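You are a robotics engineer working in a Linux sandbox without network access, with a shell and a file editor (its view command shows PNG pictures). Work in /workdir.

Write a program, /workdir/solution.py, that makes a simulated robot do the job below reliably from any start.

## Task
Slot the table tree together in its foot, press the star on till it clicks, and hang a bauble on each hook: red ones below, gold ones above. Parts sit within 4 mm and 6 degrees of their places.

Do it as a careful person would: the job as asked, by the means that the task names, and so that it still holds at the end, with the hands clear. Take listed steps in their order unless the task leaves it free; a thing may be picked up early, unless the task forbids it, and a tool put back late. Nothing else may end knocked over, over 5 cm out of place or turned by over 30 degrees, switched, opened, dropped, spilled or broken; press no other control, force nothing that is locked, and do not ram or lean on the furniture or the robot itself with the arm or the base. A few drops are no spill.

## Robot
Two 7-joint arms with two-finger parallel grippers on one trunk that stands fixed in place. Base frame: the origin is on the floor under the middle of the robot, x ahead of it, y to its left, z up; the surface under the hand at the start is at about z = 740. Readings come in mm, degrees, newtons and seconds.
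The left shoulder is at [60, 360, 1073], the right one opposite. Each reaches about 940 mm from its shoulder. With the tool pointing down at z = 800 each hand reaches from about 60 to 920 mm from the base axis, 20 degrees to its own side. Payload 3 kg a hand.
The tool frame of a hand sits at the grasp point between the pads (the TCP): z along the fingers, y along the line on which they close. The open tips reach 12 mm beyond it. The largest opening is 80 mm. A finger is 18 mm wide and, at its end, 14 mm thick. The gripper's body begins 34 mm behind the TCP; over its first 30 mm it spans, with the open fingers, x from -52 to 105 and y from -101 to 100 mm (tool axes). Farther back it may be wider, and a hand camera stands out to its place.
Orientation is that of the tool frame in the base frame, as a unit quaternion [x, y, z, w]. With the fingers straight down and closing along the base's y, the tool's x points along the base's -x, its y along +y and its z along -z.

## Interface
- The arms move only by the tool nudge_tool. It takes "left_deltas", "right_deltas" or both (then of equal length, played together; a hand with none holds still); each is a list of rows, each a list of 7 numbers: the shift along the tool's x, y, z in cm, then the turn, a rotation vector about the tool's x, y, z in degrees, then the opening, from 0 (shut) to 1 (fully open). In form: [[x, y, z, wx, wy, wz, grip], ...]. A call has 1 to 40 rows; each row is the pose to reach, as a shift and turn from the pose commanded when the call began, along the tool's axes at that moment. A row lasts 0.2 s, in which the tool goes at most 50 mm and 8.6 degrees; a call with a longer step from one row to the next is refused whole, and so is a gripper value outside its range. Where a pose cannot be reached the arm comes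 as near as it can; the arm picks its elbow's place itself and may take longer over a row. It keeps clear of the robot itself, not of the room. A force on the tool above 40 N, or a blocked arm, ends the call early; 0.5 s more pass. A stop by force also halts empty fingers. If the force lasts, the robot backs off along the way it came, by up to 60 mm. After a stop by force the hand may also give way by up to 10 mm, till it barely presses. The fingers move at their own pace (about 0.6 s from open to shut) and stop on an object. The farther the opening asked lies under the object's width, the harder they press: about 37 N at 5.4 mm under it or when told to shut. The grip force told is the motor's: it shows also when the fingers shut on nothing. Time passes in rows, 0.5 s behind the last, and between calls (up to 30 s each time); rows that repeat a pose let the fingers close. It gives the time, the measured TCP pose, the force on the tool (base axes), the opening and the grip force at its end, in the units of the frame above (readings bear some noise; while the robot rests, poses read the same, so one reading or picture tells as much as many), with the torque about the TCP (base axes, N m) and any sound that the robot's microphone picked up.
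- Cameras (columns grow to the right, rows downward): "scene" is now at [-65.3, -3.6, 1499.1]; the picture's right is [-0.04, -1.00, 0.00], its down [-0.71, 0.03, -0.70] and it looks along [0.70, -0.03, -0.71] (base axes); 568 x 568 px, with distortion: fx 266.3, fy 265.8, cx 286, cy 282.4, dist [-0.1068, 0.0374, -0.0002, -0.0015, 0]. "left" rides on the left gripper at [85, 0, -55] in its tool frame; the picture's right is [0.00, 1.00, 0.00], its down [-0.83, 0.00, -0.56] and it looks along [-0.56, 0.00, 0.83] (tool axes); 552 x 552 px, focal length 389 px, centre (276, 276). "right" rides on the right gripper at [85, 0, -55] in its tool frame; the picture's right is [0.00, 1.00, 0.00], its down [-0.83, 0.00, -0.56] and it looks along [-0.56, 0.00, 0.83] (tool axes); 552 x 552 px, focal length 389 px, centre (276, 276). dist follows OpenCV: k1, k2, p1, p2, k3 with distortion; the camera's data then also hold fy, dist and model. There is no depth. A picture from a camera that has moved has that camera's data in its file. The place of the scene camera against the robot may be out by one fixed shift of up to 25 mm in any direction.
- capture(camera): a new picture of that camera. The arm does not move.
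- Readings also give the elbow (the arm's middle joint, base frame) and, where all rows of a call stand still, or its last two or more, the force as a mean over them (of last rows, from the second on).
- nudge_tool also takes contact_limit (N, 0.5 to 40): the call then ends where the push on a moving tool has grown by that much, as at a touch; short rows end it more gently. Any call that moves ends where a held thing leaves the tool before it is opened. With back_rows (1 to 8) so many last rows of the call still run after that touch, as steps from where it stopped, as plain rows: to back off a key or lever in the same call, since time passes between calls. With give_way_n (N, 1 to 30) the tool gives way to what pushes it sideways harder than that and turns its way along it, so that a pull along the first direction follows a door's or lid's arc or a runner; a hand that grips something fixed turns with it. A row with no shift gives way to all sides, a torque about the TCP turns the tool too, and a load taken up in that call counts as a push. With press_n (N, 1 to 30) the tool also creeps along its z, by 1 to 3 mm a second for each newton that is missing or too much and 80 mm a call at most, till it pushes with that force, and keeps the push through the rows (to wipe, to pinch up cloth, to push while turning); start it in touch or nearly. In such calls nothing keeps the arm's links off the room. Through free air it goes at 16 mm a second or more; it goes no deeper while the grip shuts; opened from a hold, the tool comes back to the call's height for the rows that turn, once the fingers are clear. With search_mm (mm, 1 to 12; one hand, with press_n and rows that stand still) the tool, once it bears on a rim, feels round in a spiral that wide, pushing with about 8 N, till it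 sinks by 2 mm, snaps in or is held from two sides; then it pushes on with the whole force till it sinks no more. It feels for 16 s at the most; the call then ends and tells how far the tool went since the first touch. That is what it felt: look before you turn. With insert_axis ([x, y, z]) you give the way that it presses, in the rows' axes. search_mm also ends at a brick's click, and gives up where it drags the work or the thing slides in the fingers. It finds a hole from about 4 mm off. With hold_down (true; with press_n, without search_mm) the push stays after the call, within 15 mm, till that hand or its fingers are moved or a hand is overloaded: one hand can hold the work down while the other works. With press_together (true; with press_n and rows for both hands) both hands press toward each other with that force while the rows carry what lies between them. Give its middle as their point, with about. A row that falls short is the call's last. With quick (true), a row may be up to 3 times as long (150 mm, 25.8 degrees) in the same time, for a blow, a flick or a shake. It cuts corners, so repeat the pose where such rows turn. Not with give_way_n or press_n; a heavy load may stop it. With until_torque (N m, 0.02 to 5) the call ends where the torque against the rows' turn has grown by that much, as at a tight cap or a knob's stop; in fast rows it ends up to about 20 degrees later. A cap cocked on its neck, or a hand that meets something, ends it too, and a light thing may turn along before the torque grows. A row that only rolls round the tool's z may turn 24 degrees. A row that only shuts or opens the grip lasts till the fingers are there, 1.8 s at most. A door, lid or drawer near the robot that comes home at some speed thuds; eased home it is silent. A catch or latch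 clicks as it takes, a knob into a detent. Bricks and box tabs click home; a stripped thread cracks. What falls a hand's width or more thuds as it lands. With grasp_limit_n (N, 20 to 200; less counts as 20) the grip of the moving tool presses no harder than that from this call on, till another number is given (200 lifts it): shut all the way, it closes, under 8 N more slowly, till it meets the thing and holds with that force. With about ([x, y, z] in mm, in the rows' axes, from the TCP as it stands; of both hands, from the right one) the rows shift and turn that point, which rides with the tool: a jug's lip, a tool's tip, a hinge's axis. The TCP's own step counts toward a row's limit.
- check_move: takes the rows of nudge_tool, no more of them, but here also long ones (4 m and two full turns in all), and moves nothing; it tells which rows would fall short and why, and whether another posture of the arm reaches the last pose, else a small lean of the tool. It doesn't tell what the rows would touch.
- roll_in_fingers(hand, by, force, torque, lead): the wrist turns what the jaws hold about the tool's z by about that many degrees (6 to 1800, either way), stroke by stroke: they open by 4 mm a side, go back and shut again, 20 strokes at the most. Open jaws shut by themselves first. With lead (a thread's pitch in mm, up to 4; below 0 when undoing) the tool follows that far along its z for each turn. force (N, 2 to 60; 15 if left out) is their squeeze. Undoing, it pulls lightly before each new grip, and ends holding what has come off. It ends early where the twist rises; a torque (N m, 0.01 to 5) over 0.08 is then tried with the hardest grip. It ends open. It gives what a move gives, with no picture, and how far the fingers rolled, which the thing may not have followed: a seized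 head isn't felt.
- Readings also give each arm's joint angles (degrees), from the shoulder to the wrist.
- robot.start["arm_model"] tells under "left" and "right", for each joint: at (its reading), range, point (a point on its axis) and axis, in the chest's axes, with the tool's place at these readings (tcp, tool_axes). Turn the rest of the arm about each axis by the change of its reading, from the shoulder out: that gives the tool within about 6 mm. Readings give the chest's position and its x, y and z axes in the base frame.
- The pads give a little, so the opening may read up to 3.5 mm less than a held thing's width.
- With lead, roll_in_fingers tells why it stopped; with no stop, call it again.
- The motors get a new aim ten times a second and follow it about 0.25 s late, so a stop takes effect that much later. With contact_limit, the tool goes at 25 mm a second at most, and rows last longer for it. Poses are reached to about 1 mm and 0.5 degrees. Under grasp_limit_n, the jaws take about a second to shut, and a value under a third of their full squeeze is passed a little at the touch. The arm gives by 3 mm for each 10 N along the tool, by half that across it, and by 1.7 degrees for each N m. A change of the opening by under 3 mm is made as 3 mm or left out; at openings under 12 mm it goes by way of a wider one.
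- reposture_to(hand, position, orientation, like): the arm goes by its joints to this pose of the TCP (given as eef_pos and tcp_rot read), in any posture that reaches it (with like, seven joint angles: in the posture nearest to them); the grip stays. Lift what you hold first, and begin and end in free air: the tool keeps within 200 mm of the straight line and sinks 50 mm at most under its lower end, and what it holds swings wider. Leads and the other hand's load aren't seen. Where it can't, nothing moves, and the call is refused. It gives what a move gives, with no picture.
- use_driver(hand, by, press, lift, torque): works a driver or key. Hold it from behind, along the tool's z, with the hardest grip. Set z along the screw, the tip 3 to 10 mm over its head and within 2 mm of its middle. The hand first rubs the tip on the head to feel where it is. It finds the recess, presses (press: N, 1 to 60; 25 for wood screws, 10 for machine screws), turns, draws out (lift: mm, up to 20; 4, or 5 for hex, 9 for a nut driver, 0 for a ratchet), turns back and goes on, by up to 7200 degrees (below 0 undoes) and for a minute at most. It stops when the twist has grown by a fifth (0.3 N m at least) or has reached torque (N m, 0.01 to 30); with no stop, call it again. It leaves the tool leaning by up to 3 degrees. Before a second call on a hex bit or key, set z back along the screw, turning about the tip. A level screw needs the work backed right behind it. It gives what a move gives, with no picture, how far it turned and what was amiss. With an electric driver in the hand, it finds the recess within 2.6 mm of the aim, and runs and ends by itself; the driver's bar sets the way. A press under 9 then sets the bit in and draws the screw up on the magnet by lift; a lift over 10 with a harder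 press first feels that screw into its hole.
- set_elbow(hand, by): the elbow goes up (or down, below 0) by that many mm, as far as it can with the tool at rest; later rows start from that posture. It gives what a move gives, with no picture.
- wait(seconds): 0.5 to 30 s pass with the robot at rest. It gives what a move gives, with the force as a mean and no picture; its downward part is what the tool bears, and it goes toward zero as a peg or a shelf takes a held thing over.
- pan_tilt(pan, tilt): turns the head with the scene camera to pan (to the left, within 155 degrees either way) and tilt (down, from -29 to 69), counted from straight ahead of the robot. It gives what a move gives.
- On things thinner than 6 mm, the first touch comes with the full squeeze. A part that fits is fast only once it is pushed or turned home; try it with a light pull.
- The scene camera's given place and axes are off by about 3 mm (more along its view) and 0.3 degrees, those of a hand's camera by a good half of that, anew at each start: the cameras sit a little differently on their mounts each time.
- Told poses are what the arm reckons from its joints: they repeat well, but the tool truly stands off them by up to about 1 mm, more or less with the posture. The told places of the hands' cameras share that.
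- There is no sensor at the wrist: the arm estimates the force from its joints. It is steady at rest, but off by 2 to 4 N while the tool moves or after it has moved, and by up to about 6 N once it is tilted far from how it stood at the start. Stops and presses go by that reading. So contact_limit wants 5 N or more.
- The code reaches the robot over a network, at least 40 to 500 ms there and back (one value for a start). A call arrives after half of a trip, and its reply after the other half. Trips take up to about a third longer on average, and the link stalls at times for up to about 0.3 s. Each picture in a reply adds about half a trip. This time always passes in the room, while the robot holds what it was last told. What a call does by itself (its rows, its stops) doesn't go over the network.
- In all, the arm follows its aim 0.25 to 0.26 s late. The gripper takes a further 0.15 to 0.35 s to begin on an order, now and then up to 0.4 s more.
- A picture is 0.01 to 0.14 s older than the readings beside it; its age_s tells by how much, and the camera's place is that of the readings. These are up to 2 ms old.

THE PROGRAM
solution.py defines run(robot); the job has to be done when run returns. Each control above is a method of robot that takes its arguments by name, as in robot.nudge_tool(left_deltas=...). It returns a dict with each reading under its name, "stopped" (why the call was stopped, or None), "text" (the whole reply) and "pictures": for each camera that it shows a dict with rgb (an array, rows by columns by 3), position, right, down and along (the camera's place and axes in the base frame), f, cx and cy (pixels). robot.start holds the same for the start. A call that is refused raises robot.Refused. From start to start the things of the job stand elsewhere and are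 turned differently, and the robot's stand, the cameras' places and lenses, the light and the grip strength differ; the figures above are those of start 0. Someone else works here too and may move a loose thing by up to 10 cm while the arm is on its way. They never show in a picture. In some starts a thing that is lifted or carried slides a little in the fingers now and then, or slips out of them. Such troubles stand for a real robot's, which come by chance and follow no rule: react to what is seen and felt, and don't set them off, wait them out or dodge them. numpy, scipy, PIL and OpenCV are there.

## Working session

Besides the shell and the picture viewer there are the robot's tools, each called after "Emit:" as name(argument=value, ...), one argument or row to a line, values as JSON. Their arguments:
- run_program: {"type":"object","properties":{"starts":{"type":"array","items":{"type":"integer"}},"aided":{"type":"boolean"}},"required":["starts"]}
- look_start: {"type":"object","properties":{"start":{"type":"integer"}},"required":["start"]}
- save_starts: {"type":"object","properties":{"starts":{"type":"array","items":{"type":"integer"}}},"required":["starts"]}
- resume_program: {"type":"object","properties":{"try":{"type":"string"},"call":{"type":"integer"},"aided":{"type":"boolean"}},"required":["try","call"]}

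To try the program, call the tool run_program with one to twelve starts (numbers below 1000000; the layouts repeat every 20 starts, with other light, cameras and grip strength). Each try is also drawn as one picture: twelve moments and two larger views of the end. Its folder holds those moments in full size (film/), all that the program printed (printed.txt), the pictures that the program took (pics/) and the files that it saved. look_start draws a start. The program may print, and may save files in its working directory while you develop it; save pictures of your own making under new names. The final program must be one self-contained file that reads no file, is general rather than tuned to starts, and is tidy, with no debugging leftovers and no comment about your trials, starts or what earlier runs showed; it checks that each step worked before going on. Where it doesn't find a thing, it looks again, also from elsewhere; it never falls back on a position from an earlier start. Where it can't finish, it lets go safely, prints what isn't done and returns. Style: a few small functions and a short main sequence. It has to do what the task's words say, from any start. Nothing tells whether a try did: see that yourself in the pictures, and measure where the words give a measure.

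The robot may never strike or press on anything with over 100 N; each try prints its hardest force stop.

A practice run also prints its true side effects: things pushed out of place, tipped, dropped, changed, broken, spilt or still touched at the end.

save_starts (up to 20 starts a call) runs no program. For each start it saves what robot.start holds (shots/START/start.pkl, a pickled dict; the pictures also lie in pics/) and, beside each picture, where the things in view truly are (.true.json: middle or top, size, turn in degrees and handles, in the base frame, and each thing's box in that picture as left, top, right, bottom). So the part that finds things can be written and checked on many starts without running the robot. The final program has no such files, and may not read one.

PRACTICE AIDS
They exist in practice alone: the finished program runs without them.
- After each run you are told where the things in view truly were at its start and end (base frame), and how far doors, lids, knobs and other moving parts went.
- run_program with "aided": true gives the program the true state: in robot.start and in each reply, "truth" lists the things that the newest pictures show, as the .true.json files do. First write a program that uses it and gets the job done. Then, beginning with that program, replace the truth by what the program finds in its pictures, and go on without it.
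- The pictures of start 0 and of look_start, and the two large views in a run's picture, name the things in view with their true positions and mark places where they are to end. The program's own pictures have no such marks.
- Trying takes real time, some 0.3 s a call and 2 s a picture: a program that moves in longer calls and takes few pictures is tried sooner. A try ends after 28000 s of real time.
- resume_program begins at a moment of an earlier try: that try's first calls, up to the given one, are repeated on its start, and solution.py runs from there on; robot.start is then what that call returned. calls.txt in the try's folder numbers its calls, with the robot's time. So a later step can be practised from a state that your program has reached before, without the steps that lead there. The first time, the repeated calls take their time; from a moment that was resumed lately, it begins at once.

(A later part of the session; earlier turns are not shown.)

```bash
cd /workdir && cat src/c_arm.py src/d_find.py src/d_g_stand.py
```

```text
# ---------------------------------------------------------------- the arms

CLEAR_Z, LOW_Z, ELBOW_OUT = TABLE_Z + 290, TABLE_Z + 130, 1275
PLAIN_POSTURE = [0, 0, 0, 115, 0, 65, 10]
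CAMERA_TILT = 34.3
CAMERA = pose((85, 0, -55), -CAMERA_TILT * Y) @ pose(turn=90 * Z)

# The way to the wall behind the table, and how far the hand may go that way at each height, past reels and a shelf.
WALL, WALL_LIMIT = heading(-44), ((1040, 1078, 1320, 1390), (750, 645, 645, 500))


def filled(*boxes):
    """Points all through these boxes, each given by opposite corners."""
    return np.array([point for low, high in boxes for point in itertools.product(
        *(np.linspace(a, b, 2 + (b - a) // 12) for a, b in zip(low, high)))])


# The gripper's body, its camera, the box across from that, and the wrist; then a finger of the shut hand.
HAND = filled(((-21, -102, -100), (21, 102, -34)), ((21, -15, -85), (105, 15, -48)),
              ((-52, -12, -80), (-21, 12, -46)), ((-42, -42, -272), (42, 42, -100)))
FINGER = filled(((-9, 0, -15), (9, 14, 12)), ((-9, 0, -34), (9, 30, -15)))


def fingers(T, opening):
    return [carry(T, (FINGER + opening / 2 * Y) * (1, side, 1)) for side in (1, -1)]


def whole_hand(T):
    return np.vstack([carry(T, HAND), *fingers(T, 50)])


class Relief:
    """A map of heights over the table, made of the hulls of these sets of points."""

    def __init__(self, things):
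        heights = np.full((700, 700), TABLE_Z, np.float32)
        for points in sorted(things, key=lambda points: points[:, 2].max()):
            cv2.fillConvexPoly(heights, cv2.convexHull(self.cells(points)), points[:, 2].max())
        self.heights = cv2.dilate(heights, np.ones((3, 3)))

    @staticmethod
    def cells(points):
        return np.int32(points[:, :2] / 2 + (0.5, 350.5)).clip(0, 699)

    def over(self, points):
        """How high these points are over the map."""
        columns, rows = self.cells(points).T
        return points[:, 2] - self.heights[rows, columns]

    def below(self, points):
        return self.over(points).min()

    def room(self, T, opening):
        """The room under the hand at this pose, less 3 mm for all but the fingers."""
        return min(self.below(carry(T, HAND)) - 3, *map(self.below, fingers(T, opening)))


class Trouble(Exception):
    """A step did not work."""


def require(condition, message):
    if not condition:
        raise Trouble(message)


class Arm:
    """One arm with its hand camera. While it carries a thing, held is that thing's pose in the tool's frame."""

    def __init__(self, robot, side, relief):
        self.robot, self.side, self.relief = robot, side, relief
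        sign = 1 if side == 'left' else -1
        self.shoulder, self.middle_yaw = np.array([60, 360 * sign, 1073]), -75 * sign
        self.rest = tool((370, 60 + 370 * sign, 1050), 0, 10)
        self.unbent = tool((490, 20 * sign, 1080), -20 * sign, 0)
        self.mount, self.opening, self.heard = pose(), 80, ''
        self.held = self.load = self.source = None
        self.read(robot.start)

    def read(self, reply):
        turn = Rotation.from_quat(reply[self.side + '_tcp_rot']).as_rotvec()
        self.pose = pose(reply[self.side + '_eef_pos'], np.degrees(turn))
        self.width, self.joints = reply[self.side + '_gripper_width'], reply[self.side + '_joint angles']
        self.elbow_z = reply[self.side + '_elbow'][2]
        self.heard += ''.join(line for line in reply['text'].splitlines() if line.startswith('heard'))
        if self.width < 1.5:
            self.held = None
        return reply.get('stopped')

    def rows(self, poses):
        steps = [inverse(self.pose) @ T for T in poses]
        return {self.side + '_deltas': [[*(place_of(D) / 10).tolist(), *turn_of(D).tolist(), self.opening / 80]
                                        for D in steps]}

    def push(self, *ways, step=40, turn=8, stay=0, **options):
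        """Goes through these poses, or as far as it gets. Tells why it was stopped, if it was."""
        poses = between(self.pose, ways, step, turn) + [ways[-1]] * stay
        for first in range(0, len(poses), 40):
            batch = poses[first:first + 40]
            stopped = self.read(self.robot.nudge_tool(**self.rows(batch), **options))
            if stopped or apart(self.pose, batch[-1])[0] > 5:
                return stopped

    def move(self, *ways, leeway=4, **options):
        """Goes through these poses in free air, to within leeway mm of the last and half as many degrees."""
        stopped = self.push(*ways, **options)
        if not stopped and 0.75 * leeway < apart(self.pose, ways[-1])[0] < 2 * leeway + 20:
            stopped = self.push(ways[-1], stay=1)
        far, angle = apart(self.pose, ways[-1])
        require(not stopped, stopped)
        require(max(far, 2 * angle) < leeway, f'the {self.side} hand fell short by {far:.0f} mm, {angle:.0f} degrees')

    def jaws(self, opening):
        self.opening = opening
        self.push(self.pose, stay=3)

    def slack(self, T):
        """By how many mm this tool pose lies within the arm's stretch."""
        x, y, z = carry(inverse(T), self.shoulder) + 207 * Z
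        return 719 - np.hypot(z, np.hypot(x, y) - 88)

    def roll(self, T):
        """How far this tool pose is turned from the middle of the wrist's range."""
        return wrap(bearing(T[:3, 1]) - 90 - self.middle_yaw)

    def strain(self, poses):
        """For each of these tool poses, roughly how near the elbow and the wrist's joints come to their ends.

        It is infinite where the forearm would come near the wall or the tree.
        """
        def angle(a, b):
            return np.degrees(np.arccos(np.clip(np.sum(a * b, axis=1), -1, 1)))

        x, y, z, place = np.transpose(poses, (2, 0, 1))[..., :3]
        wrist = place - 207 * z
        forearm = unit(wrist - self.shoulder - 400 * Z)
        hinge = unit(np.cross(forearm, z))
        shares = ((np.linalg.norm(wrist - self.shoulder, axis=1) - 520) / 160, (angle(forearm, z) - 80) / 55,
                  angle(hinge, unit(np.cross(Z, forearm))) / 110, angle(hinge, unit(y - x)) / 110)
        return np.where((wrist @ WALL < 515) & (wrist @ Z > CLEAR_Z), np.sum(np.power(shares, 4), axis=0), np.inf)

    def facing(self, T):
        return bearing(place_of(T) - self.shoulder)

    def cargo(self):
        """Points round the held thing, in the tool's frame."""
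        return np.zeros((1, 3)) if self.held is None else np.vstack(bulk_of(self.load, self.held))

    def wall_gap(self, T):
        points = carry(T, np.vstack([HAND, self.cargo()]))
        return np.min(np.interp(points[:, 2], *WALL_LIMIT) - points @ WALL)

    def off_wall(self, T):
        return shifted(T, min(self.wall_gap(T), 0) * WALL)

    def within_reach(self, T):
        """This pose, shifted till the arm is neither stretched nor folded right up, and off the wall."""
        while self.slack(T) < 15:
            T = shifted(T, 5 * unit(self.shoulder - place_of(T)))
        while self.slack(T) > 485:
            T = shifted(T, 5 * heading(self.facing(T)))
        return self.off_wall(T)

    def route(self, goal, height=None):
        """Poses that lead to the goal clear of the wall, by way of this height or of one that clears the tree."""
        height = height or max(CLEAR_Z, FOOT_Z + PEG_TOP + 10 + np.linalg.norm(self.cargo(), axis=1).max())
        a, b = (self.within_reach(shifted(T, (height - T[2, 3]) * Z)) if T[2, 3] < height else T
                for T in (self.pose, goal))
        middle = tool((place_of(a) + place_of(b)) / 2, self.middle_yaw + (self.roll(a) + self.roll(b)) / 2, 0)
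        level = between(a, [middle, b] if abs(self.roll(a) - self.roll(b)) > 140 else [b], 38, 7.5)
        return list(map(self.off_wall, between(self.pose, [a, *map(self.within_reach, level[:-1]), b, goal], 44, 8)))

    def can_follow(self, poses):
        poses = poses[::-1][::len(poses) // 40 + 1][::-1]
        return 'every row is in reach' in self.robot.check_move(**self.rows(poses))['text']

    def can_reach(self, *ways):
        return (min(min(self.slack(T) - 8, self.wall_gap(T)) for T in ways) > 0
                and self.can_follow(self.route(ways[0]) + list(ways[1:])))

    def go_toward(self, goal):
        """Goes to this pose, or at least to its place."""
        path = self.route(goal)
        if not self.can_follow(path):
            path = self.route(shifted(self.pose, place_of(goal) - place_of(self.pose)))
        stopped = self.push(*path)
        require(not stopped, stopped)

    def parked(self):
        return apart(self.pose, self.rest)[0] < 10

    def park(self):
        if not self.parked():
            self.go_toward(self.rest)

    def shift_elbow(self, by=400):
        self.read(self.robot.set_elbow(hand=self.side, by=by))

    def untwist(self):
        """Regains the plain posture far from the wall, with the elbow over the shoulder, where that takes no swing."""
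        self.go_toward(self.unbent)
        for _ in range(5):
            self.shift_elbow()
            self.shift_elbow()
            try:
                stopped = self.read(self.robot.reposture_to(
                    hand=self.side, position=place_of(self.unbent).tolist(), like=PLAIN_POSTURE,
                    orientation=Rotation.from_matrix(self.unbent[:3, :3]).as_quat().tolist()))
                return require(not stopped, stopped)
            except self.robot.Refused:
                sixth_axis = heading(90 - self.joints[6])
                self.push(self.pose @ pose(turn=20 * sixth_axis), stay=1)
        raise Trouble(f'the {self.side} arm does not untwist')

    def travel(self, goal, height=None, then=(), **options):
        """Goes to a pose by way of this height, in a posture from which it can go on through further poses."""
        if not self.can_follow([*self.route(goal, height), *then]):
            self.untwist()
        self.move(*self.route(goal, height), stay=1, **options)

    def look(self, at_load=False):
        """A view of the hand camera with the fingers hidden, and the held thing too unless that is looked at."""
        view = View(self.robot.capture(camera=self.side)['pictures'][self.side], self.mount)
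        for points in fingers(self.pose, self.width):
            view.hide((points[:, None] + 2 * CORNERS).reshape(-1, 3))
        if self.held is not None and not at_load:
            view.hide_thing(self.load, self.pose @ self.held)
        return view

    def look_at(self, target, distance, yaw, dip, height=None):
        """A view of the target from this distance or more, facing yaw and looking down by dip, past the load."""
        T, relief = tool((0, 0, 0), yaw, 90 - CAMERA_TILT - dip), self.relief()
        self.opening, sight = (80, Z) if self.held is None else (0, unit(Z + 0.3 * X))
        goals = [self.within_reach(shifted(T, target - carry(T @ CAMERA, (distance + more) * sight)))
                 for more in range(0, 241, 20)]
        self.travel(next((T for T in goals if relief.room(T, 80) > 15), goals[-1]), height, leeway=40)
        if abs(self.joints[1]) > 20 and abs(self.joints[2]) > 60:
            self.shift_elbow()
        return self.look()

    def peek(self, T):
        """A pose short of this tool pose, from which the camera sees past the fingers."""
        aside = 20 * np.sign(wrap(self.facing(T) - self.middle_yaw) - self.roll(T))
        return self.within_reach(turned(T @ pose(-60 * Z), aside, place_of(T)))

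    def fits(self, relief, T, opening):
        """Whether the hand gets at this pose from above, clear of the wall and of the things in the relief."""
        return (relief.room(T, opening) > 0 and self.wall_gap(T) > 0 and 8 < self.slack(T) < 490
                and relief.room(self.peek(T), opening) > 5)

    def ease_wrist(self, T):
        """Swings the elbow out if the fingers point outward at a pose near by, so that the wrist can turn over."""
        if T[:3, 2] @ heading(self.facing(T)) > 0.4 and self.slack(T) > 200 and self.elbow_z > ELBOW_OUT + 20:
            self.shift_elbow(ELBOW_OUT - self.elbow_z)

    def take(self, thing, shapes, grasp, opening, width, height=None, then=(), entry=35 * Z):
        """Makes sure from close by that a thing is at this pose, comes in from the entry and shuts the fingers."""
        goal, self.opening = thing @ grasp, opening
        self.ease_wrist(goal)
        self.travel(self.peek(goal), height, [shifted(goal, entry), goal, *then], leeway=40)
        seen, share, _ = fit([self.look()], shapes, thing, (0.3, 0.3, 0.3, 0, 0, 0), 4)
        require(share > 0.15 and apart(seen, thing)[0] < 4, 'it is no longer where it was seen')
        self.move(shifted(goal, entry), step=12)
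        self.shut_on(thing, shapes, grasp, width)

    def shut_on(self, thing, shapes, grasp, width):
        goal, opening = thing @ grasp, self.opening
        self.push(goal, step=5, stay=1, contact_limit=10)
        require(apart(self.pose, goal)[0] < 4, 'something is in the way of the hand')
        self.jaws(0)
        if not width - 3.5 < self.width < width + 1.5:
            self.let_go(opening)
            raise Trouble('the grasp missed')
        self.held, self.load, self.source = inverse(self.pose) @ thing, shapes, thing

    def lift(self):
        self.move(shifted(self.pose, 20 * Z), self.within_reach(shifted(self.pose, 60 * Z)), step=15, leeway=20)

    def let_go(self, opening, away=None):
        self.jaws(opening)
        self.held = None
        self.move(self.pose @ pose(-45 * Z) if away is None else shifted(self.pose, away), step=15)

    def set_down(self, thing):
        """Lowers the held thing till it is at this pose or touches, and lets it go."""
        T, relief = thing @ inverse(self.held), self.relief()
        room = min(min(relief.room(way, self.width), relief.below(carry(way, self.cargo())))
                   for way in self.route(shifted(T, 40 * Z), LOW_Z))
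        self.travel(shifted(T, 40 * Z), LOW_Z if room > 8 else None, [T], step=25)
        self.push(shifted(T, -1.5 * Z), step=2, contact_limit=6)
        self.let_go(min(self.width + 16, 80))

    def put_back(self):
        if self.held is not None:
            self.set_down(self.source)


# ---------------------------------------------------------------- finding things

SWEEP = [np.array([x, y, TABLE_Z]) for x, y in ((720, 30), (820, 230), (520, -160), (600, 200), (660, -220))]


def seek(arm, spot, near, name, height=None):
    """Looks for a thing where it is expected, then all over the table. Gives what was spotted and the view."""
    for target, distance, by in [(p, 350, height) for p in near] + [(p, 480, None) for p in SWEEP]:
        view = arm.look_at(target, distance, arm.facing(pose(target)), 55, by)
        found = spot(view)
        if found is not None:
            return found, view
    raise Trouble(f'the {name} is nowhere to be seen')


def sharpen_foot(view):
    foot, score = spot_foot(view)
    if score > 0.2:
        foot, share, _ = fit([view], FOOT_MODEL, foot, (8, 8, 0, 0, 0, 5), 8)
        if share > 0.6:
            return foot


def find_foot(arm, near):
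    """The foot's pose from views all round it, which also tell how the hand camera sits on its mount."""
    foot, view = seek(arm, sharpen_foot, near, 'foot')
    views = [view] + [arm.look_at(place_of(foot), distance, arm.facing(foot) + turn, dip)
                      for distance, turn, dip in ((320, -40, 60), (380, 0, 38), (320, 40, 60))]
    foot, share, mount = fit(views, FOOT_MODEL, foot, (5, 5, 1, 0, 0, 3), 8, mount_spread=(2, 2, 2, 0.3, 0.3, 0.3))
    require(share > 0.8, 'the views of the foot do not agree')
    arm.mount = mount
    return foot


def fit_halves(views, poses):
    """Refines the poses of halves that may cover each other. Gives them with the share of their edges found."""
    poses, shares = dict(poses), {}
    for half in list(poses) * len(poses):
        covers = [(other, T) for other, T in poses.items() if other is not half]
        poses[half], shares[half], _ = fit(views, model(half), poses[half], (5, 5, 3, 3, 1, 3), 8, covers, FOOT_Z + 18)
    return poses, min(shares.values())


def side_views(arm, base):
    return [arm.look_at(carry(base, 100 * Z), 340, arm.facing(base) + aside, 35) for aside in (30, -30)]


def find_in_rack(arm, seats, near, foot):
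    """Poses of halves that stand together in these seats, away from the foot."""
    def spot(view):
        return next((T for T in spot_sheets(view, seats, RACK_Z, 105) if apart(T, foot)[0] > 70), None)

    holder, view = seek(arm, spot, [p + 60 * Z for p in near], 'tree half')
    views = [view] + side_views(arm, holder)
    guesses = [T for T in map(spot, views) if T is not None and apart(T, holder)[0] < 60]
    tried = [fit_halves(views, {half: T @ pose(turn=turn * Z) @ seat for half, seat in seats.items()})
             for T in guesses for turn in (0, 180)]
    poses, share = max(tried, key=lambda fitted: fitted[1])
    require(share > 0.45, 'the tree halves do not show clearly')
    return poses


def spot_tree(view, tree):
    """Rough poses of the halves in the foot, after a move from these poses."""
    base = tree[FOUR]
    seats = {half: inverse(base) @ T for half, T in tree.items()}
    for T in spot_sheets(view, seats, FOOT_Z, 105):
        if apart(T, base)[0] < 130:
            moved = upright(place_of(T), yaw_of(base) + wrap(yaw_of(T) - yaw_of(base), 180 / len(tree)))
            return {half: moved @ seat for half, seat in seats.items()}


def seated(tree):
    return all(abs(T[2, 3] - FOOT_Z) < 3.5 and tilt_of(T) < 4 for T in tree.values())


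def find_tree(arm, tree):
    """Poses of the halves that stand in the foot, given their last known ones."""
    poses, share = fit_halves(side_views(arm, tree[FOUR]), tree)
    if share < 0.55 or not seated(poses):
        tree, view = seek(arm, lambda view: spot_tree(view, tree), [carry(tree[FOUR], 60 * Z)], 'tree')
        poses, share = fit_halves([view] + side_views(arm, tree[FOUR]), tree)
    require(share > 0.4, 'the tree does not show clearly')
    return poses


def two_views(arm, target, distance, height=None):
    return [arm.look_at(target, distance, arm.facing(pose(target)) + aside, 52, height) for aside in (-28, 28)]


def spot_anyhow(views, shapes, sheet, middle, places):
    """The best pose of a thing with its middle near one of these places, flat if in doubt, and its share of edges."""
    centred = [(shape, pose(-middle * Z) @ local) for shape, local in shapes]
    poses = guess_poses(views, sheet, pose(-middle * Z), places, middle / 6)
    for kept in (3, 2, 2, 1):
        tried = [fit(views, centred, T, (3, 3, 3, 6, 6, 6), 2 + middle / 20) for T in poses]
        best, shares, _ = zip(*sorted(tried, key=lambda fitted: -fitted[1])[:kept])
        poses = [T @ pose(turn=turn) for T in best for turn in (0 * Z, 180 * Z, *12 * np.eye(3), *-12 * np.eye(3))]
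    flat = best[0] @ pose(turn=wrap(bearing(best[0][2]) - 90, 180) * Z)
    flat, share, _ = fit(views, centred, flat, (3, 3, 3, 6, 6, 0), 2 + middle / 20)
    return (flat if share > 0.8 * shares[0] and abs(flat[2, 1]) > 0.9 else best[0]) @ pose(-middle * Z), shares[0]


def find_anyhow(arm, name, shapes, sheet, middle, near, hide):
    """The pose of a thing that may have fallen anyhow. Hide marks in a view what else has its colour."""
    def spot(view):
        hide(view)
        patches = [view.project(p) for p, area in blobs(view, sheet.colour, BOARD_Z) if area > 300]
        rays = [[view.at_height(pixel, z) for z in (TABLE_Z + 5, BOARD_Z + 5, BOARD_Z + middle)] for pixel in patches]
        if not rays:
            return None
        places = max(rays, key=lambda places: spot_anyhow([view], shapes, sheet, middle, places)[1])
        views = two_views(arm, np.mean(places, axis=0), 120 + 2.7 * middle)
        for other in views:
            hide(other)
        T, share = spot_anyhow([view] + views, shapes, sheet, middle, places)
        return T if share > 0.42 else None

    return seek(arm, spot, near, name)[0]


def find_half(arm, half, others, near):
    def hide(view):
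        for other, T in fit_halves([view], others)[0].items():
            view.blind |= cv2.dilate(view.silhouette(other, T), np.ones((9, 9)))

    return find_anyhow(arm, 'tree half', model(half), half, 100, near, hide)


def find_star(arm, seats):
    """The star's pose: in one of these seats, or wherever else it has got to."""
    for seat in seats:
        star, share, _ = fit(two_views(arm, carry(seat, 30 * Z), 200), STAR_MODEL, seat, (4, 4, 1, 1, 1, 6), 5)
        if share > (0.55 if tilt_of(seat) < 45 else 0.3):
            return star
    near = [place_of(seats[0])]
    return find_anyhow(arm, 'star', STAR_MODEL, STAR_SHADOW, 30, near, lambda view: spot_baubles([view], []))


def spot_baubles(views, hanging):
    """The baubles that lie about in these views, each as its colour and its pose, apart from the hanging ones."""
    def distinct(a, b):
        return np.linalg.norm(a - b) > 15 and all(
            np.linalg.norm(view.project(a) - view.project(b)) > 7 * view.scale(a) for view in views)

    for view, (colour, T) in itertools.product(views, hanging):
        view.hide_thing(bauble_model(colour), T)
    balls = []
    for colour in NOTCH:
        tried = [fit(views, model(BALLS[colour]), pose(centre), (4, 4, 8, 0, 0, 0), 8)
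                 for view in views for centre in spot_balls(view, colour)]
        for ball, share, _ in sorted(tried, key=lambda fitted: -fitted[1]):
            centre = place_of(ball)
            if share > 0.45 and abs(centre[2] - BALL_Z) < 20 and all(distinct(centre, place_of(T)) for _, T in balls):
                balls.append((colour, ball))
    for view, (colour, ball) in itertools.product(views, balls):
        if colour == 'gold':
            view.hide(carry(ball, 1.1 * BALLS[colour].edges(place_of(view.pose) - place_of(ball))[0]))
    rings = [(colour, guess_poses(views, *bauble_model(colour)[1], [place_of(ball)], 0)[0]) for colour, ball in balls]
    return [(colour, fit(views, bauble_model(colour)[1:], T, (0.3, 0.3, 0.3, 4, 4, 6), 2.5)[0]) for colour, T in rings]


def place_board(baubles):
    """The pose of the board that has the most of these baubles in its seats."""
    def misfit(T):
        return sum(np.linalg.norm(carry(T, SEATS[colour] + SEAT_HEIGHT * Z) - place_of(ball), axis=1).min().clip(0, 20)
                   for colour, ball in baubles)

    return min((upright((*ball[:2, 3], BOARD_Z), yaw) for _, ball in baubles for yaw in range(360)), key=misfit)


def find_board(arm, near):
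    """The board's pose and the baubles on it."""
    def spot(view):
        centres = spot_balls(view, 'red') + spot_balls(view, 'gold')
        return np.median(centres, axis=0) if len(centres) > 3 else None

    middle, _ = seek(arm, spot, near, 'bauble board')
    baubles = spot_baubles(two_views(arm, middle, 320), [])
    require(len(baubles) > 3, 'the baubles do not show clearly')
    return place_board(baubles), baubles


# ---------------------------------------------------------------- standing up what has fallen

DISC = np.array([radius * heading(angle) for radius in (10, 25, 40) for angle in range(0, 360, 20)])
FINGERTIP_SIDES = [(0, 9), (180, 9), (90, 14), (-90, 14)]


def edge_grasps(relief, thing, height, width):
    """Grasps across a lying sheet, on its edges at this height, with the fingertips just clear of what it lies on."""
    grasps = []
    for side, lean in itertools.product((90, -90), range(-135, 136, 5)):
        T = thing @ tool(height * Z, side, lean) @ pose(-5 * Z)
        low = min(map(relief.below, fingers(T, width + 16)))
        if low > -9:
            grasps.append(inverse(thing) @ shifted(T, max(0.5 - low, 0) * Z))
    return sorted(grasps, key=lambda grasp: (thing @ grasp)[2, 2])


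def push_aside(job, relief, bulk):
    """Pushes a thing that is hemmed in a little way into the open, with the shut fingertips."""
    def crowding(way):
        around = middle * (1, 1, 0) + 30 * heading(way) + (points[:, 2].min() + 6) * Z + DISC
        return np.mean(relief.over(around) < 0) - 0.15 * heading(way) @ unit(inland - middle)

    arm, middle, points = job.right, bulk[0].mean(axis=0), np.vstack(bulk)
    inland = place_of(job.foot) + 165 * heading(148)
    ways = sorted(range(0, 360, 15), key=crowding)
    for way, aside, (turn, reach) in itertools.product(ways, (0, 7, -7), FINGERTIP_SIDES):
        behind, line = np.max((middle - points) @ heading(way)), middle + aside * heading(way + 90)
        start, there, end = (tool(line + (ahead - reach) * heading(way), way + turn, 0)
                             for ahead in (-behind - 4, 0, 14))
        rise = 1.5 - min(relief.room(start, 0), relief.room(there, 0))
        start, end = shifted(start, rise * Z), shifted(end, rise * Z)
        if rise < 18 and arm.fits(relief, start, 0) and arm.can_reach(start, end):
            arm.opening = 0
            arm.travel(shifted(start, 50 * Z), then=[start, end])
            if not arm.push(start, step=5, stay=1, contact_limit=8):
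                arm.push(end, step=2, contact_limit=8)
            return arm.move(shifted(arm.pose, 50 * Z), step=15)
    raise Trouble('the hand has no room to pick it up')


def stand_up(job, relief, thing, shapes, width, plans):
    """Sets a fallen thing down anew, and tells about where. A plan is a grasp, its opening and the poses to go to."""
    arm = job.right
    for grasp, opening, goals in plans:
        if not arm.fits(relief, thing @ grasp, opening):
            continue
        goals = sorted((T for T in goals if arm.fits(relief, T @ grasp, width + 16)),
                       key=lambda T: abs(arm.roll(T @ grasp)) - arm.slack(T @ grasp) / 10)
        for goal in goals[:6] if goals and arm.can_reach(thing @ grasp) else []:
            if arm.can_reach(goal @ grasp):
                arm.take(thing, shapes, inverse(thing) @ shifted(thing @ grasp, -1.5 * Z), opening, width)
                arm.lift()
                arm.set_down(goal)
                return goal
    push_aside(job, relief, bulk_of(shapes, thing))
    return thing
```

```bash
cd /workdir && cat src/e_tree.py src/f_star.py
```

```text
# ---------------------------------------------------------------- slotting the halves together

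def crown_grasp(lean, back=0):
    """Grasp on the faces of a half's crown, beside its middle, where the other half leaves room for the fingers."""
    return tool((17 + lean / 13, 0, 181 - lean / 5), 180, lean) @ pose(-back * Z)


CROWN_GRASPS = [crown_grasp(lean) for lean in (30, 45, 15)]
PINCH_SPOTS = [(19, 175), (30, 135), (42, 80), (13, 14), (48, 130), (62, 71)]
BARS = [(pose(48 * Z), 44)] + [(pose((side * x, 0, z), 90 * Y), 7)
                               for x, z in ((69, 69.5), (54, 129.5)) for side in (1, -1)]
MEETING_PLACE, STEP_BACK = (500, 100, 1090), pose(-130 * Z)
DRAG_GRASPS = [(tool((0, -6.5, 52), 90, 50), 80, 44), (crown_grasp(45, 6), 32, 5), (crown_grasp(30, 4), 32, 5)]
RACK_OUTLINE = np.array([(x, y, 0) for x in np.linspace(-105, 105, 11) for y in np.linspace(-85, 85, 9)]
                        + [(-16, -170, 0)])


def crown_slack(arm, half_pose):
    return max(arm.slack(half_pose @ grasp) for grasp in CROWN_GRASPS)


def rack_goal(arm, half, rack, home, foot):
    """The pose nearest to its home, clear of the foot, at which the rack has this half well within reach."""
    def room(T):
        return np.linalg.norm(carry(inverse(foot) @ T, RACK_OUTLINE)[:, :2], axis=1).min() - FOOT_HALF * np.sqrt(2)

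    back = arm.facing(home) + 180
    moves = itertools.product(range(0, 200, 8), range(-20, 21, 10), range(-60, 61, 10))
    for far, turn, way in sorted(moves, key=lambda move: max(move[0], 1.7 * abs(move[1])) + 0.1 * move[0]):
        goal = shifted(home, far * heading(back + way)) @ pose(turn=turn * Z)
        if (crown_slack(arm, goal @ IN_RACK[half]) > 24
                and min(map(room, between(rack, [goal], 10, 5))) > min(12, room(rack) - 1)):
            return goal
    raise Trouble('there is no room to slide the rack within reach')


def slide_rack(arm, handle, goal):
    """Slides the rack to a goal by the two-hook half, which stands in it at the pose handle."""
    for grasp, opening, width in DRAG_GRASPS:
        start, end = handle @ grasp, goal @ IN_RACK[TWO] @ grasp
        if arm.can_reach(start @ pose(-45 * Z), start, end):
            arm.take(handle, model(TWO), grasp, opening, width, then=[end], entry=-45 * start[:3, 2])
            try:
                return arm.move(shifted(end, (start[2, 3] - end[2, 3]) * Z), step=8, turn=2.5)
            finally:
                arm.let_go(opening)
    raise Trouble('the rack is out of reach')


def bring_within_reach(job, half):
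    """Slides the rack, if need be, so that the half can be taken and the rack is left near its home."""
    for _ in range(3):
        poses = find_in_rack(job.left, IN_RACK if half is FOUR else {TWO: pose()}, job.near['rack'], job.foot)
        now = poses[TWO] @ inverse(IN_RACK[TWO])
        now = upright(place_of(now), yaw_of(now))
        job.rack, job.near['rack'] = now, [place_of(poses[TWO])]
        home = now if job.rack_home is None else job.rack_home
        far, angle = apart(home, now)
        if crown_slack(job.left, poses[half]) > 12 and (half is FOUR or (far < 44 and angle < 26)):
            return poses[half]
        job.rack_home, goal = home, rack_goal(job.left, half, now, home, job.foot)
        slide_rack(job.left, poses[TWO], goal)
        job.near['rack'] = [place_of(goal)]
    raise Trouble('the rack does not follow the hand')


def pinches(half):
    """Grasps on the faces of a half, all round it."""
    grasps = [pose(turn=side * Z) @ tool((x, 0, z), 180, lean) @ pose(turn=flip * Z) for (x, z), lean, side, flip
              in itertools.product(PINCH_SPOTS, range(0, 181, 30), (0, 180), (0, 180))]
    return [grasp for grasp in grasps if half.covers(grasp) and gap(carry(grasp, HAND), half.points) > 11]


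def meetings(giver, own, taker, grasps, limit=2):
    """Poses at which a half held in its own grasp can pass to one of these, each with that grasp: the easiest first."""
    def strain(arm, grasp):
        return np.maximum(arm.strain(poses @ grasp), arm.strain(poses @ grasp @ STEP_BACK))

    poses = random_poses(3000, MEETING_PLACE, (30, 30, 0)) @ pose(-110 * Z)
    given, plans = strain(giver, own), []
    for grasp in grasps:
        total = given + strain(taker, grasp)
        if total.min() < limit and gap(whole_hand(own), whole_hand(grasp)) > 22:
            plans += [(total[k], poses[k], grasp) for k in np.flatnonzero(total < limit)]
    return [plan[1:] for plan in sorted(plans, key=lambda plan: plan[0])]


def relays(job, half, crowns):
    """Grasps of the right hand from which the left one gets at the crown with ease."""
    return [grasp for grasp in pinches(half) if len(meetings(job.right, grasp, job.left, crowns)) > 3 * len(crowns)]


def half_grasps(job, half, found, crowns):
    """Ways to take a half, each an arm, the half's pose, a grasp, its opening and its width: the easiest first."""
    def fits(arm, T, grasp, opening, _):
        peek = arm.peek(T @ grasp)
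        face_shows = abs((inverse(T) @ peek @ CAMERA)[1, 3]) > 25
        return face_shows and arm.fits(relief, T @ grasp, opening) and outline.room(peek, opening) > 0

    def bother(arm, T, grasp, _, width):
        hand_overs, taker, after = (1, job.left, crowns) if arm is job.right else (2, job.right, seconds)
        return hand_overs + (width == 7) + 3 * (T @ grasp)[2, 2] + 60 / (1 + len(meetings(arm, grasp, taker, after)))

    relief, outline = job.relief(), Relief(rim_of(half, found))
    sides = [found, found @ pose(turn=180 * Z)] if half is FOUR else [found]
    sides.sort(key=lambda T: -T[:3, 0] @ heading(225))
    yield from (way for way in itertools.product([job.left], sides, crowns, [32], [5]) if fits(*way))
    grasps = [(T, grasp, 32, 5) for T in sides for grasp in pinches(half)]
    grasps += [(T, bar @ grasp, width + 18, width) for T in sides for bar, width in BARS if half.covers(bar)
               for grasp in edge_grasps(relief, T @ bar, 0, width)[::3]]
    ways = [(arm, *grasp) for arm in (job.left, job.right) for grasp in grasps if fits(arm, *grasp)]
    seconds = relays(job, half, crowns)
    yield from sorted(ways, key=lambda way: bother(*way))


def take_half(job, half, crowns):
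    """Lifts a half out of the rack, or from wherever it has fallen."""
    if half in job.lifted:
        found = find_half(job.left, half, job.standing(), [(place_of(job.rack) + place_of(job.foot)) / 2])
    else:
        found = bring_within_reach(job, half)
    rise = max(25, 10 - job.relief().below(carry(found, half.points)))
    for arm, T, grasp, opening, width in half_grasps(job, half, found, crowns):
        start = T @ grasp
        if arm is job.right:
            job.left.park()
        if arm.can_reach(start, shifted(start, rise * Z)):
            arm.take(T, model(half), grasp, opening, width, entry=-35 * start[:3, 2])
            job.lifted.append(half)
            arm.move(shifted(start, rise * Z), step=6)
            return arm.move(arm.within_reach(shifted(start, max(rise, 160) * Z + 45 * heading(225))), step=25)
    raise Trouble('the hands do not get at the half')


def note_slip(arm, half, view):
    """Sees in a view of the other hand's camera how far the held half has slid and pivoted between the fingers."""
    guesses = [arm.pose @ pose((x, 0, z), turn * Y)
               for x in (0, -14, 14) for z in (0, 12, 24) for turn in range(-24, 25, 12)]
    seen, share, _ = max((fit([view], [(half, arm.held)], T, (4, 3, 4, 0.5, 4, 0.5), 10) for T in guesses),
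                         key=lambda fitted: fitted[1])
    require(share > 0.4, 'the half does not show in the hand')
    slip = inverse(arm.pose) @ seen
    slide = place_of(slip) * (1, 0, 1)
    arm.held = pose(slide * (np.linalg.norm(slide) > 4), turn_of(slip) * Y) @ arm.held


def spare_place(job, arm):
    """A pose on the open table at which the hand can leave what it holds."""
    spot = place_of(job.foot) + 165 * heading(148)
    T = tool(spot, arm.facing(pose(spot)), 0)
    return shifted(T, (TABLE_Z - carry(T, arm.cargo())[:, 2].min()) * Z) @ arm.held


def hand_over(job, half, giver, taker, grasps):
    """Passes the held half to the other hand, which looks aslant at its free face and takes it in such a grasp."""
    own = inverse(giver.held)
    giver.park()
    for T, grasp in meetings(giver, own, taker, grasps, limit=5)[:300]:
        slants = [grasp @ pose(turn=turn * X) @ STEP_BACK for turn in (30, -30)]
        slants = [T @ slant for slant in slants if slant[1, 2] * own[1, 2] < 0.1]
        ways = {giver: [T @ own, T @ own @ STEP_BACK],
                taker: [slants[taker.strain(slants).argmin()], T @ grasp @ STEP_BACK, T @ grasp]}
        if all(np.isfinite(arm.strain(arm.route(ways[arm][0])).max()) and arm.can_reach(*ways[arm])
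               for arm in (job.right, job.left)):
            break
    else:
        giver.set_down(spare_place(job, giver))
        raise Trouble('the hands do not meet')
    giver.travel(T @ own, step=25, turn=6)
    require(giver.held is not None, 'the half has left the hand')
    taker.opening = 32
    taker.move(*taker.route(ways[taker][0]), stay=1, leeway=20)
    note_slip(giver, half, taker.look())
    T = giver.pose @ giver.held
    taker.move(T @ grasp @ STEP_BACK)
    taker.shut_on(T, giver.load, grasp, 5)
    taker.source = spare_place(job, taker)
    giver.let_go(giver.width + 24, away=-130 * giver.pose[:3, 2])
    giver.park()


def inspect_half(job, half):
    """Holds the half up short of the foot, where the other hand's camera sees how it lies in the fingers."""
    left, right = job.left, job.right
    left.travel(tool(place_of(job.foot) + 130 * heading(150) + 400 * Z, -30, 15), step=25, turn=6)
    view = right.look_at(carry(left.pose @ left.held, 100 * Z), 340, 60, 5)
    right.park()
    note_slip(left, half, view)


def fetch_half(job, half):
    """Gets a half into the left hand by its crown, by way of the right hand if it is held otherwise."""
    def by_crown():
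        return any(np.all(np.less(apart(inverse(left.held), grasp), (9, 14))) for grasp in crowns)

    left, right = job.left, job.right
    crowns = [grasp for grasp in CROWN_GRASPS if left.slack(job.foot @ IN_FOOT[half] @ grasp) > 8]
    require(crowns, 'the foot is out of reach')
    if left.held is None and right.held is None:
        take_half(job, half, crowns)
    for _ in range(3):
        if right.held is not None:
            hand_over(job, half, right, left, crowns)
        if by_crown():
            inspect_half(job, half)
            if by_crown():
                return
        hand_over(job, half, left, right, relays(job, half, crowns))
    raise Trouble('the half does not sit well in the hand')


def lower_half(arm, held, seat, rims):
    """Lowers the held half to its seat and lets it go. At the height of each rim it feels for the way in."""
    def sinks(goal, rim):
        require(not arm.push(shifted(goal, (rim + 7) * Z) @ inverse(held), step=5, stay=1, contact_limit=15),
                'the half jams')
        there = shifted(arm.pose, place_of(goal) - place_of(arm.pose @ held) + rim * Z)
        touched = arm.push(shifted(there, 5 * Z), shifted(there, -19 * Z), step=1.5, contact_limit=7)
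        height = (inverse(seat) @ arm.pose @ held)[2, 3]
        require(arm.held is not None and (touched or height > -3), 'the half has not met the foot')
        return height < rim - 9

    for rim in rims:
        misses = [0 * X, Y, -Y, 2 * X, -2 * X, 2 * Y, -2 * Y, 4 * X, -4 * X]
        require(any(sinks(seat @ pose(miss), rim) for miss in misses), 'the half does not find its slot')
    arm.let_go(32)


def reseat(arm, four):
    """Sets the four-hook half upright, which is cocked in the foot at this pose."""
    for T, grasp in itertools.product((four, four @ pose(turn=180 * Z)), CROWN_GRASPS):
        start, end = T @ grasp, upright((*T[:2, 3], FOOT_Z), yaw_of(T)) @ grasp
        if arm.can_reach(start, end):
            arm.take(T, model(FOUR), grasp, 32, 5, entry=-35 * start[:3, 2])
            arm.push(end, step=1.5, turn=1, contact_limit=15)
            arm.let_go(32)
            return arm.park()


def sight_foot(job):
    """Looks past the held half whether the foot, or the four-hook half in it, still stands where it did."""
    view = job.left.look()
    if not job.tree:
        foot, share, _ = fit([view], FOOT_MODEL, job.foot, (3, 3, 0, 0, 0, 2), 4)
        if share < 0.6 or apart(foot, job.foot)[0] > 2.5 or apart(foot, job.foot)[1] > 2:
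            job.set_foot(find_foot(job.left, [place_of(job.foot)]))
        return
    tree, share = fit_halves([view], job.tree)
    if share < 0.55 or apart(tree[FOUR], job.tree[FOUR])[0] > 2.5:
        job.tree = find_tree(job.left, job.tree)
    if not seated(job.tree):
        job.left.park()
        reseat(job.right, job.tree[FOUR])
        job.tree = find_tree(job.left, job.tree)
        require(seated(job.tree), 'the four-hook half is cocked in the foot')
    four = job.tree[FOUR]
    job.foot = upright((*carry(four, 100 * Z)[:2], four[2, 3]), yaw_of(four))


def slot_half(job, half):
    """Slides a half down into the foot: the four-hook half by itself, and the two-hook half over that."""
    arm, rims = job.left, [FOOT_DEPTH] if half is FOUR else [TREE_TOP, TREE_TOP / 2, FOOT_DEPTH]
    fetch_half(job, half)
    held = arm.held
    sight_foot(job)
    seat = job.foot @ IN_FOOT[half]
    arm.travel(shifted(seat, (rims[0] + 30) * Z) @ inverse(held), then=[seat @ inverse(held)], step=25, turn=6)
    lower_half(arm, held, seat, rims)
    tree = find_tree(arm, {**job.tree, half: seat})
    require(seated(tree), 'the half is not home')
    job.tree = tree
    arm.untwist()
    arm.park()


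# ---------------------------------------------------------------- pressing the star on

STAR_GRASP = tool(36 * Z, 0, 20)
STAR_MIDDLE, STAR_WIDTH = 34 * Z, 45.6


def star_plans(job, relief, star):
    """Ways to stand a lying star on the open table, or else to lay it there with its tip toward the robot."""
    spots = [upright(place_of(job.foot) + far * heading(way) + (TABLE_Z + 1 - FOOT_Z) * Z, 180)
             for way in (135, 148) for far in (145, 165)]
    spots = [T for T in spots if relief.below(carry(T, 1.5 * DISC)) > 0]
    standing = [T @ pose(turn=yaw * Z) for T in spots for yaw in range(0, 360, 30)]
    lying = [T @ pose(6 * Z, 90 * Z) @ pose(turn=93 * X) @ pose(-STAR_MIDDLE, face * Z)
             for T in spots for face in (0, 180)]
    for grasp in sorted(edge_grasps(relief, star, 43, STAR_WIDTH), key=lambda grasp: grasp[2, 0] > 0):
        yield grasp, STAR_WIDTH + 16, standing
    for points in (0, 2, -2, 1, -1):
        turn = pose(STAR_MIDDLE, 72 * points * Y) @ pose(-STAR_MIDDLE)
        for grasp in edge_grasps(relief, star @ turn, 43, STAR_WIDTH):
            yield turn @ grasp, STAR_WIDTH + 16, lying


def take_star(job, top):
    """Lifts the star by its faces. If it has fallen over, it is first stood up."""
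    arm, seat = job.right, job.board @ pose(STAR_SEAT)
    seats = [seat, shifted(top, 3 * Z)]
    for _ in range(6):
        star = find_star(arm, seats)
        if apart(star, seat)[0] > 10:
            job.loose = spot_baubles(two_views(arm, place_of(job.board), 320), [])
        star = star @ pose(turn=180 * round(wrap(45 - yaw_of(star)) / 180) * Z)
        relief = job.relief(star @ pose(STAR_MIDDLE))
        for T in (star, star @ pose(turn=180 * Z)):
            if arm.fits(relief, T @ STAR_GRASP, 32):
                arm.take(T, STAR_MODEL, STAR_GRASP, 32, 8)
                return arm.lift()
        seats = [stand_up(job, relief, star, STAR_MODEL, STAR_WIDTH, star_plans(job, relief, star))]
    raise Trouble('the star does not stay standing')


def sight_peg(view, tree, star):
    """Where the tree's top lies from the star's socket in this view: true across the view, rough along it."""
    across = np.cross(Z, place_of(star) - place_of(view.pose))
    half = max(tree, key=lambda half: abs(across @ tree[half][:3, 0]))
    covers = [(other, T) for other, T in tree.items() if other is not half] + [(STAR, star)]
    seen, share, _ = fit([view], model(half), tree[half], (3, 3, 3, 0, 0, 0), 6, covers, FOOT_Z + 130)
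    socket, socket_share, _ = fit([view], model(SOCKET), star, (3, 3, 3, 0, 0, 0), 5)
    require(min(share, socket_share) > 0.4, 'the star is not over the peg')
    return carry(seen, TREE_TOP * Z) - place_of(socket)


def line_up_star(job, top):
    """Sights the held star over the peg with both cameras. Gives the way from its socket to the tree's top."""
    right, left, held = job.right, job.left, job.right.held
    for hover in (30, 20, 20, 20):
        right.move(shifted(top, (hover + 4) * Z) @ inverse(held), shifted(top, hover * Z) @ inverse(held), stay=1)
        own = right.look(at_load=True)
        side = left.look_at(place_of(top) + 20 * Z, 270, yaw_of(top) - 65, 15) if hover == 30 else left.look()
        star, share, _ = fit([side], STAR_MODEL, right.pose @ held, (4, 3, 4, 0, 5, 0), 8)
        require(share > 0.3, 'the star is not in the hand')
        tilt = turn_of(inverse(right.pose @ held) @ star)[1]
        rays = [place_of(top) - place_of(view.pose) for view in (own, side)]
        a, b = (unit(np.cross(Z, ray)) for ray in rays)
        c = unit(np.cross(rays[1], b))
        own_way, side_way = sight_peg(own, job.tree, right.pose @ held), sight_peg(side, job.tree, star)
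        way = np.linalg.solve([a, b, c], [a @ own_way, b @ side_way, c @ side_way])
        if hover == 20 and np.hypot(*way[:2]) < 1.2 and abs(tilt) < 2:
            return way
        star = right.pose @ held @ pose(turn=tilt * (abs(tilt) > 1.5) * Y)
        held = right.held = inverse(right.pose) @ shifted(star, place_of(top) - way - place_of(star))
    raise Trouble('the star does not line up with the peg')


def press_star(job):
    """Sets the star on the peg and presses it till it clicks."""
    arm = job.right
    arm.put_back()
    job.tree = find_tree(arm, job.tree)
    top = upright(carry(job.tree[TWO], TREE_TOP * Z), arm.facing(job.foot) - 40)
    take_star(job, top)
    arm.travel(shifted(top, 34 * Z) @ inverse(arm.held), then=[top @ inverse(arm.held)])
    arm.heard = ''
    for _ in range(4):
        way = line_up_star(job, top)
        seat = shifted(arm.pose, way)
        arm.push(shifted(seat, 16 * Z), shifted(seat, -2 * Z), step=1.5, contact_limit=6)
        require(arm.held is not None, 'the star has left the hand')
        if arm.pose[2, 3] - seat[2, 3] < 7:
            break
    else:
        raise Trouble('the star does not find the peg')
    down = (-arm.pose[2, :3]).tolist()
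    for force in (15, 23, 30, 35):
        if 'snap' not in arm.heard:
            arm.push(arm.pose, stay=8, press_n=force, insert_axis=down)
    arm.push(arm.pose, stay=8, press_n=2, insert_axis=down)
    require('snap' in arm.heard, 'the star does not click')
    job.star = inverse(job.tree[TWO]) @ top
    arm.let_go(32)
    job.left.park()
```

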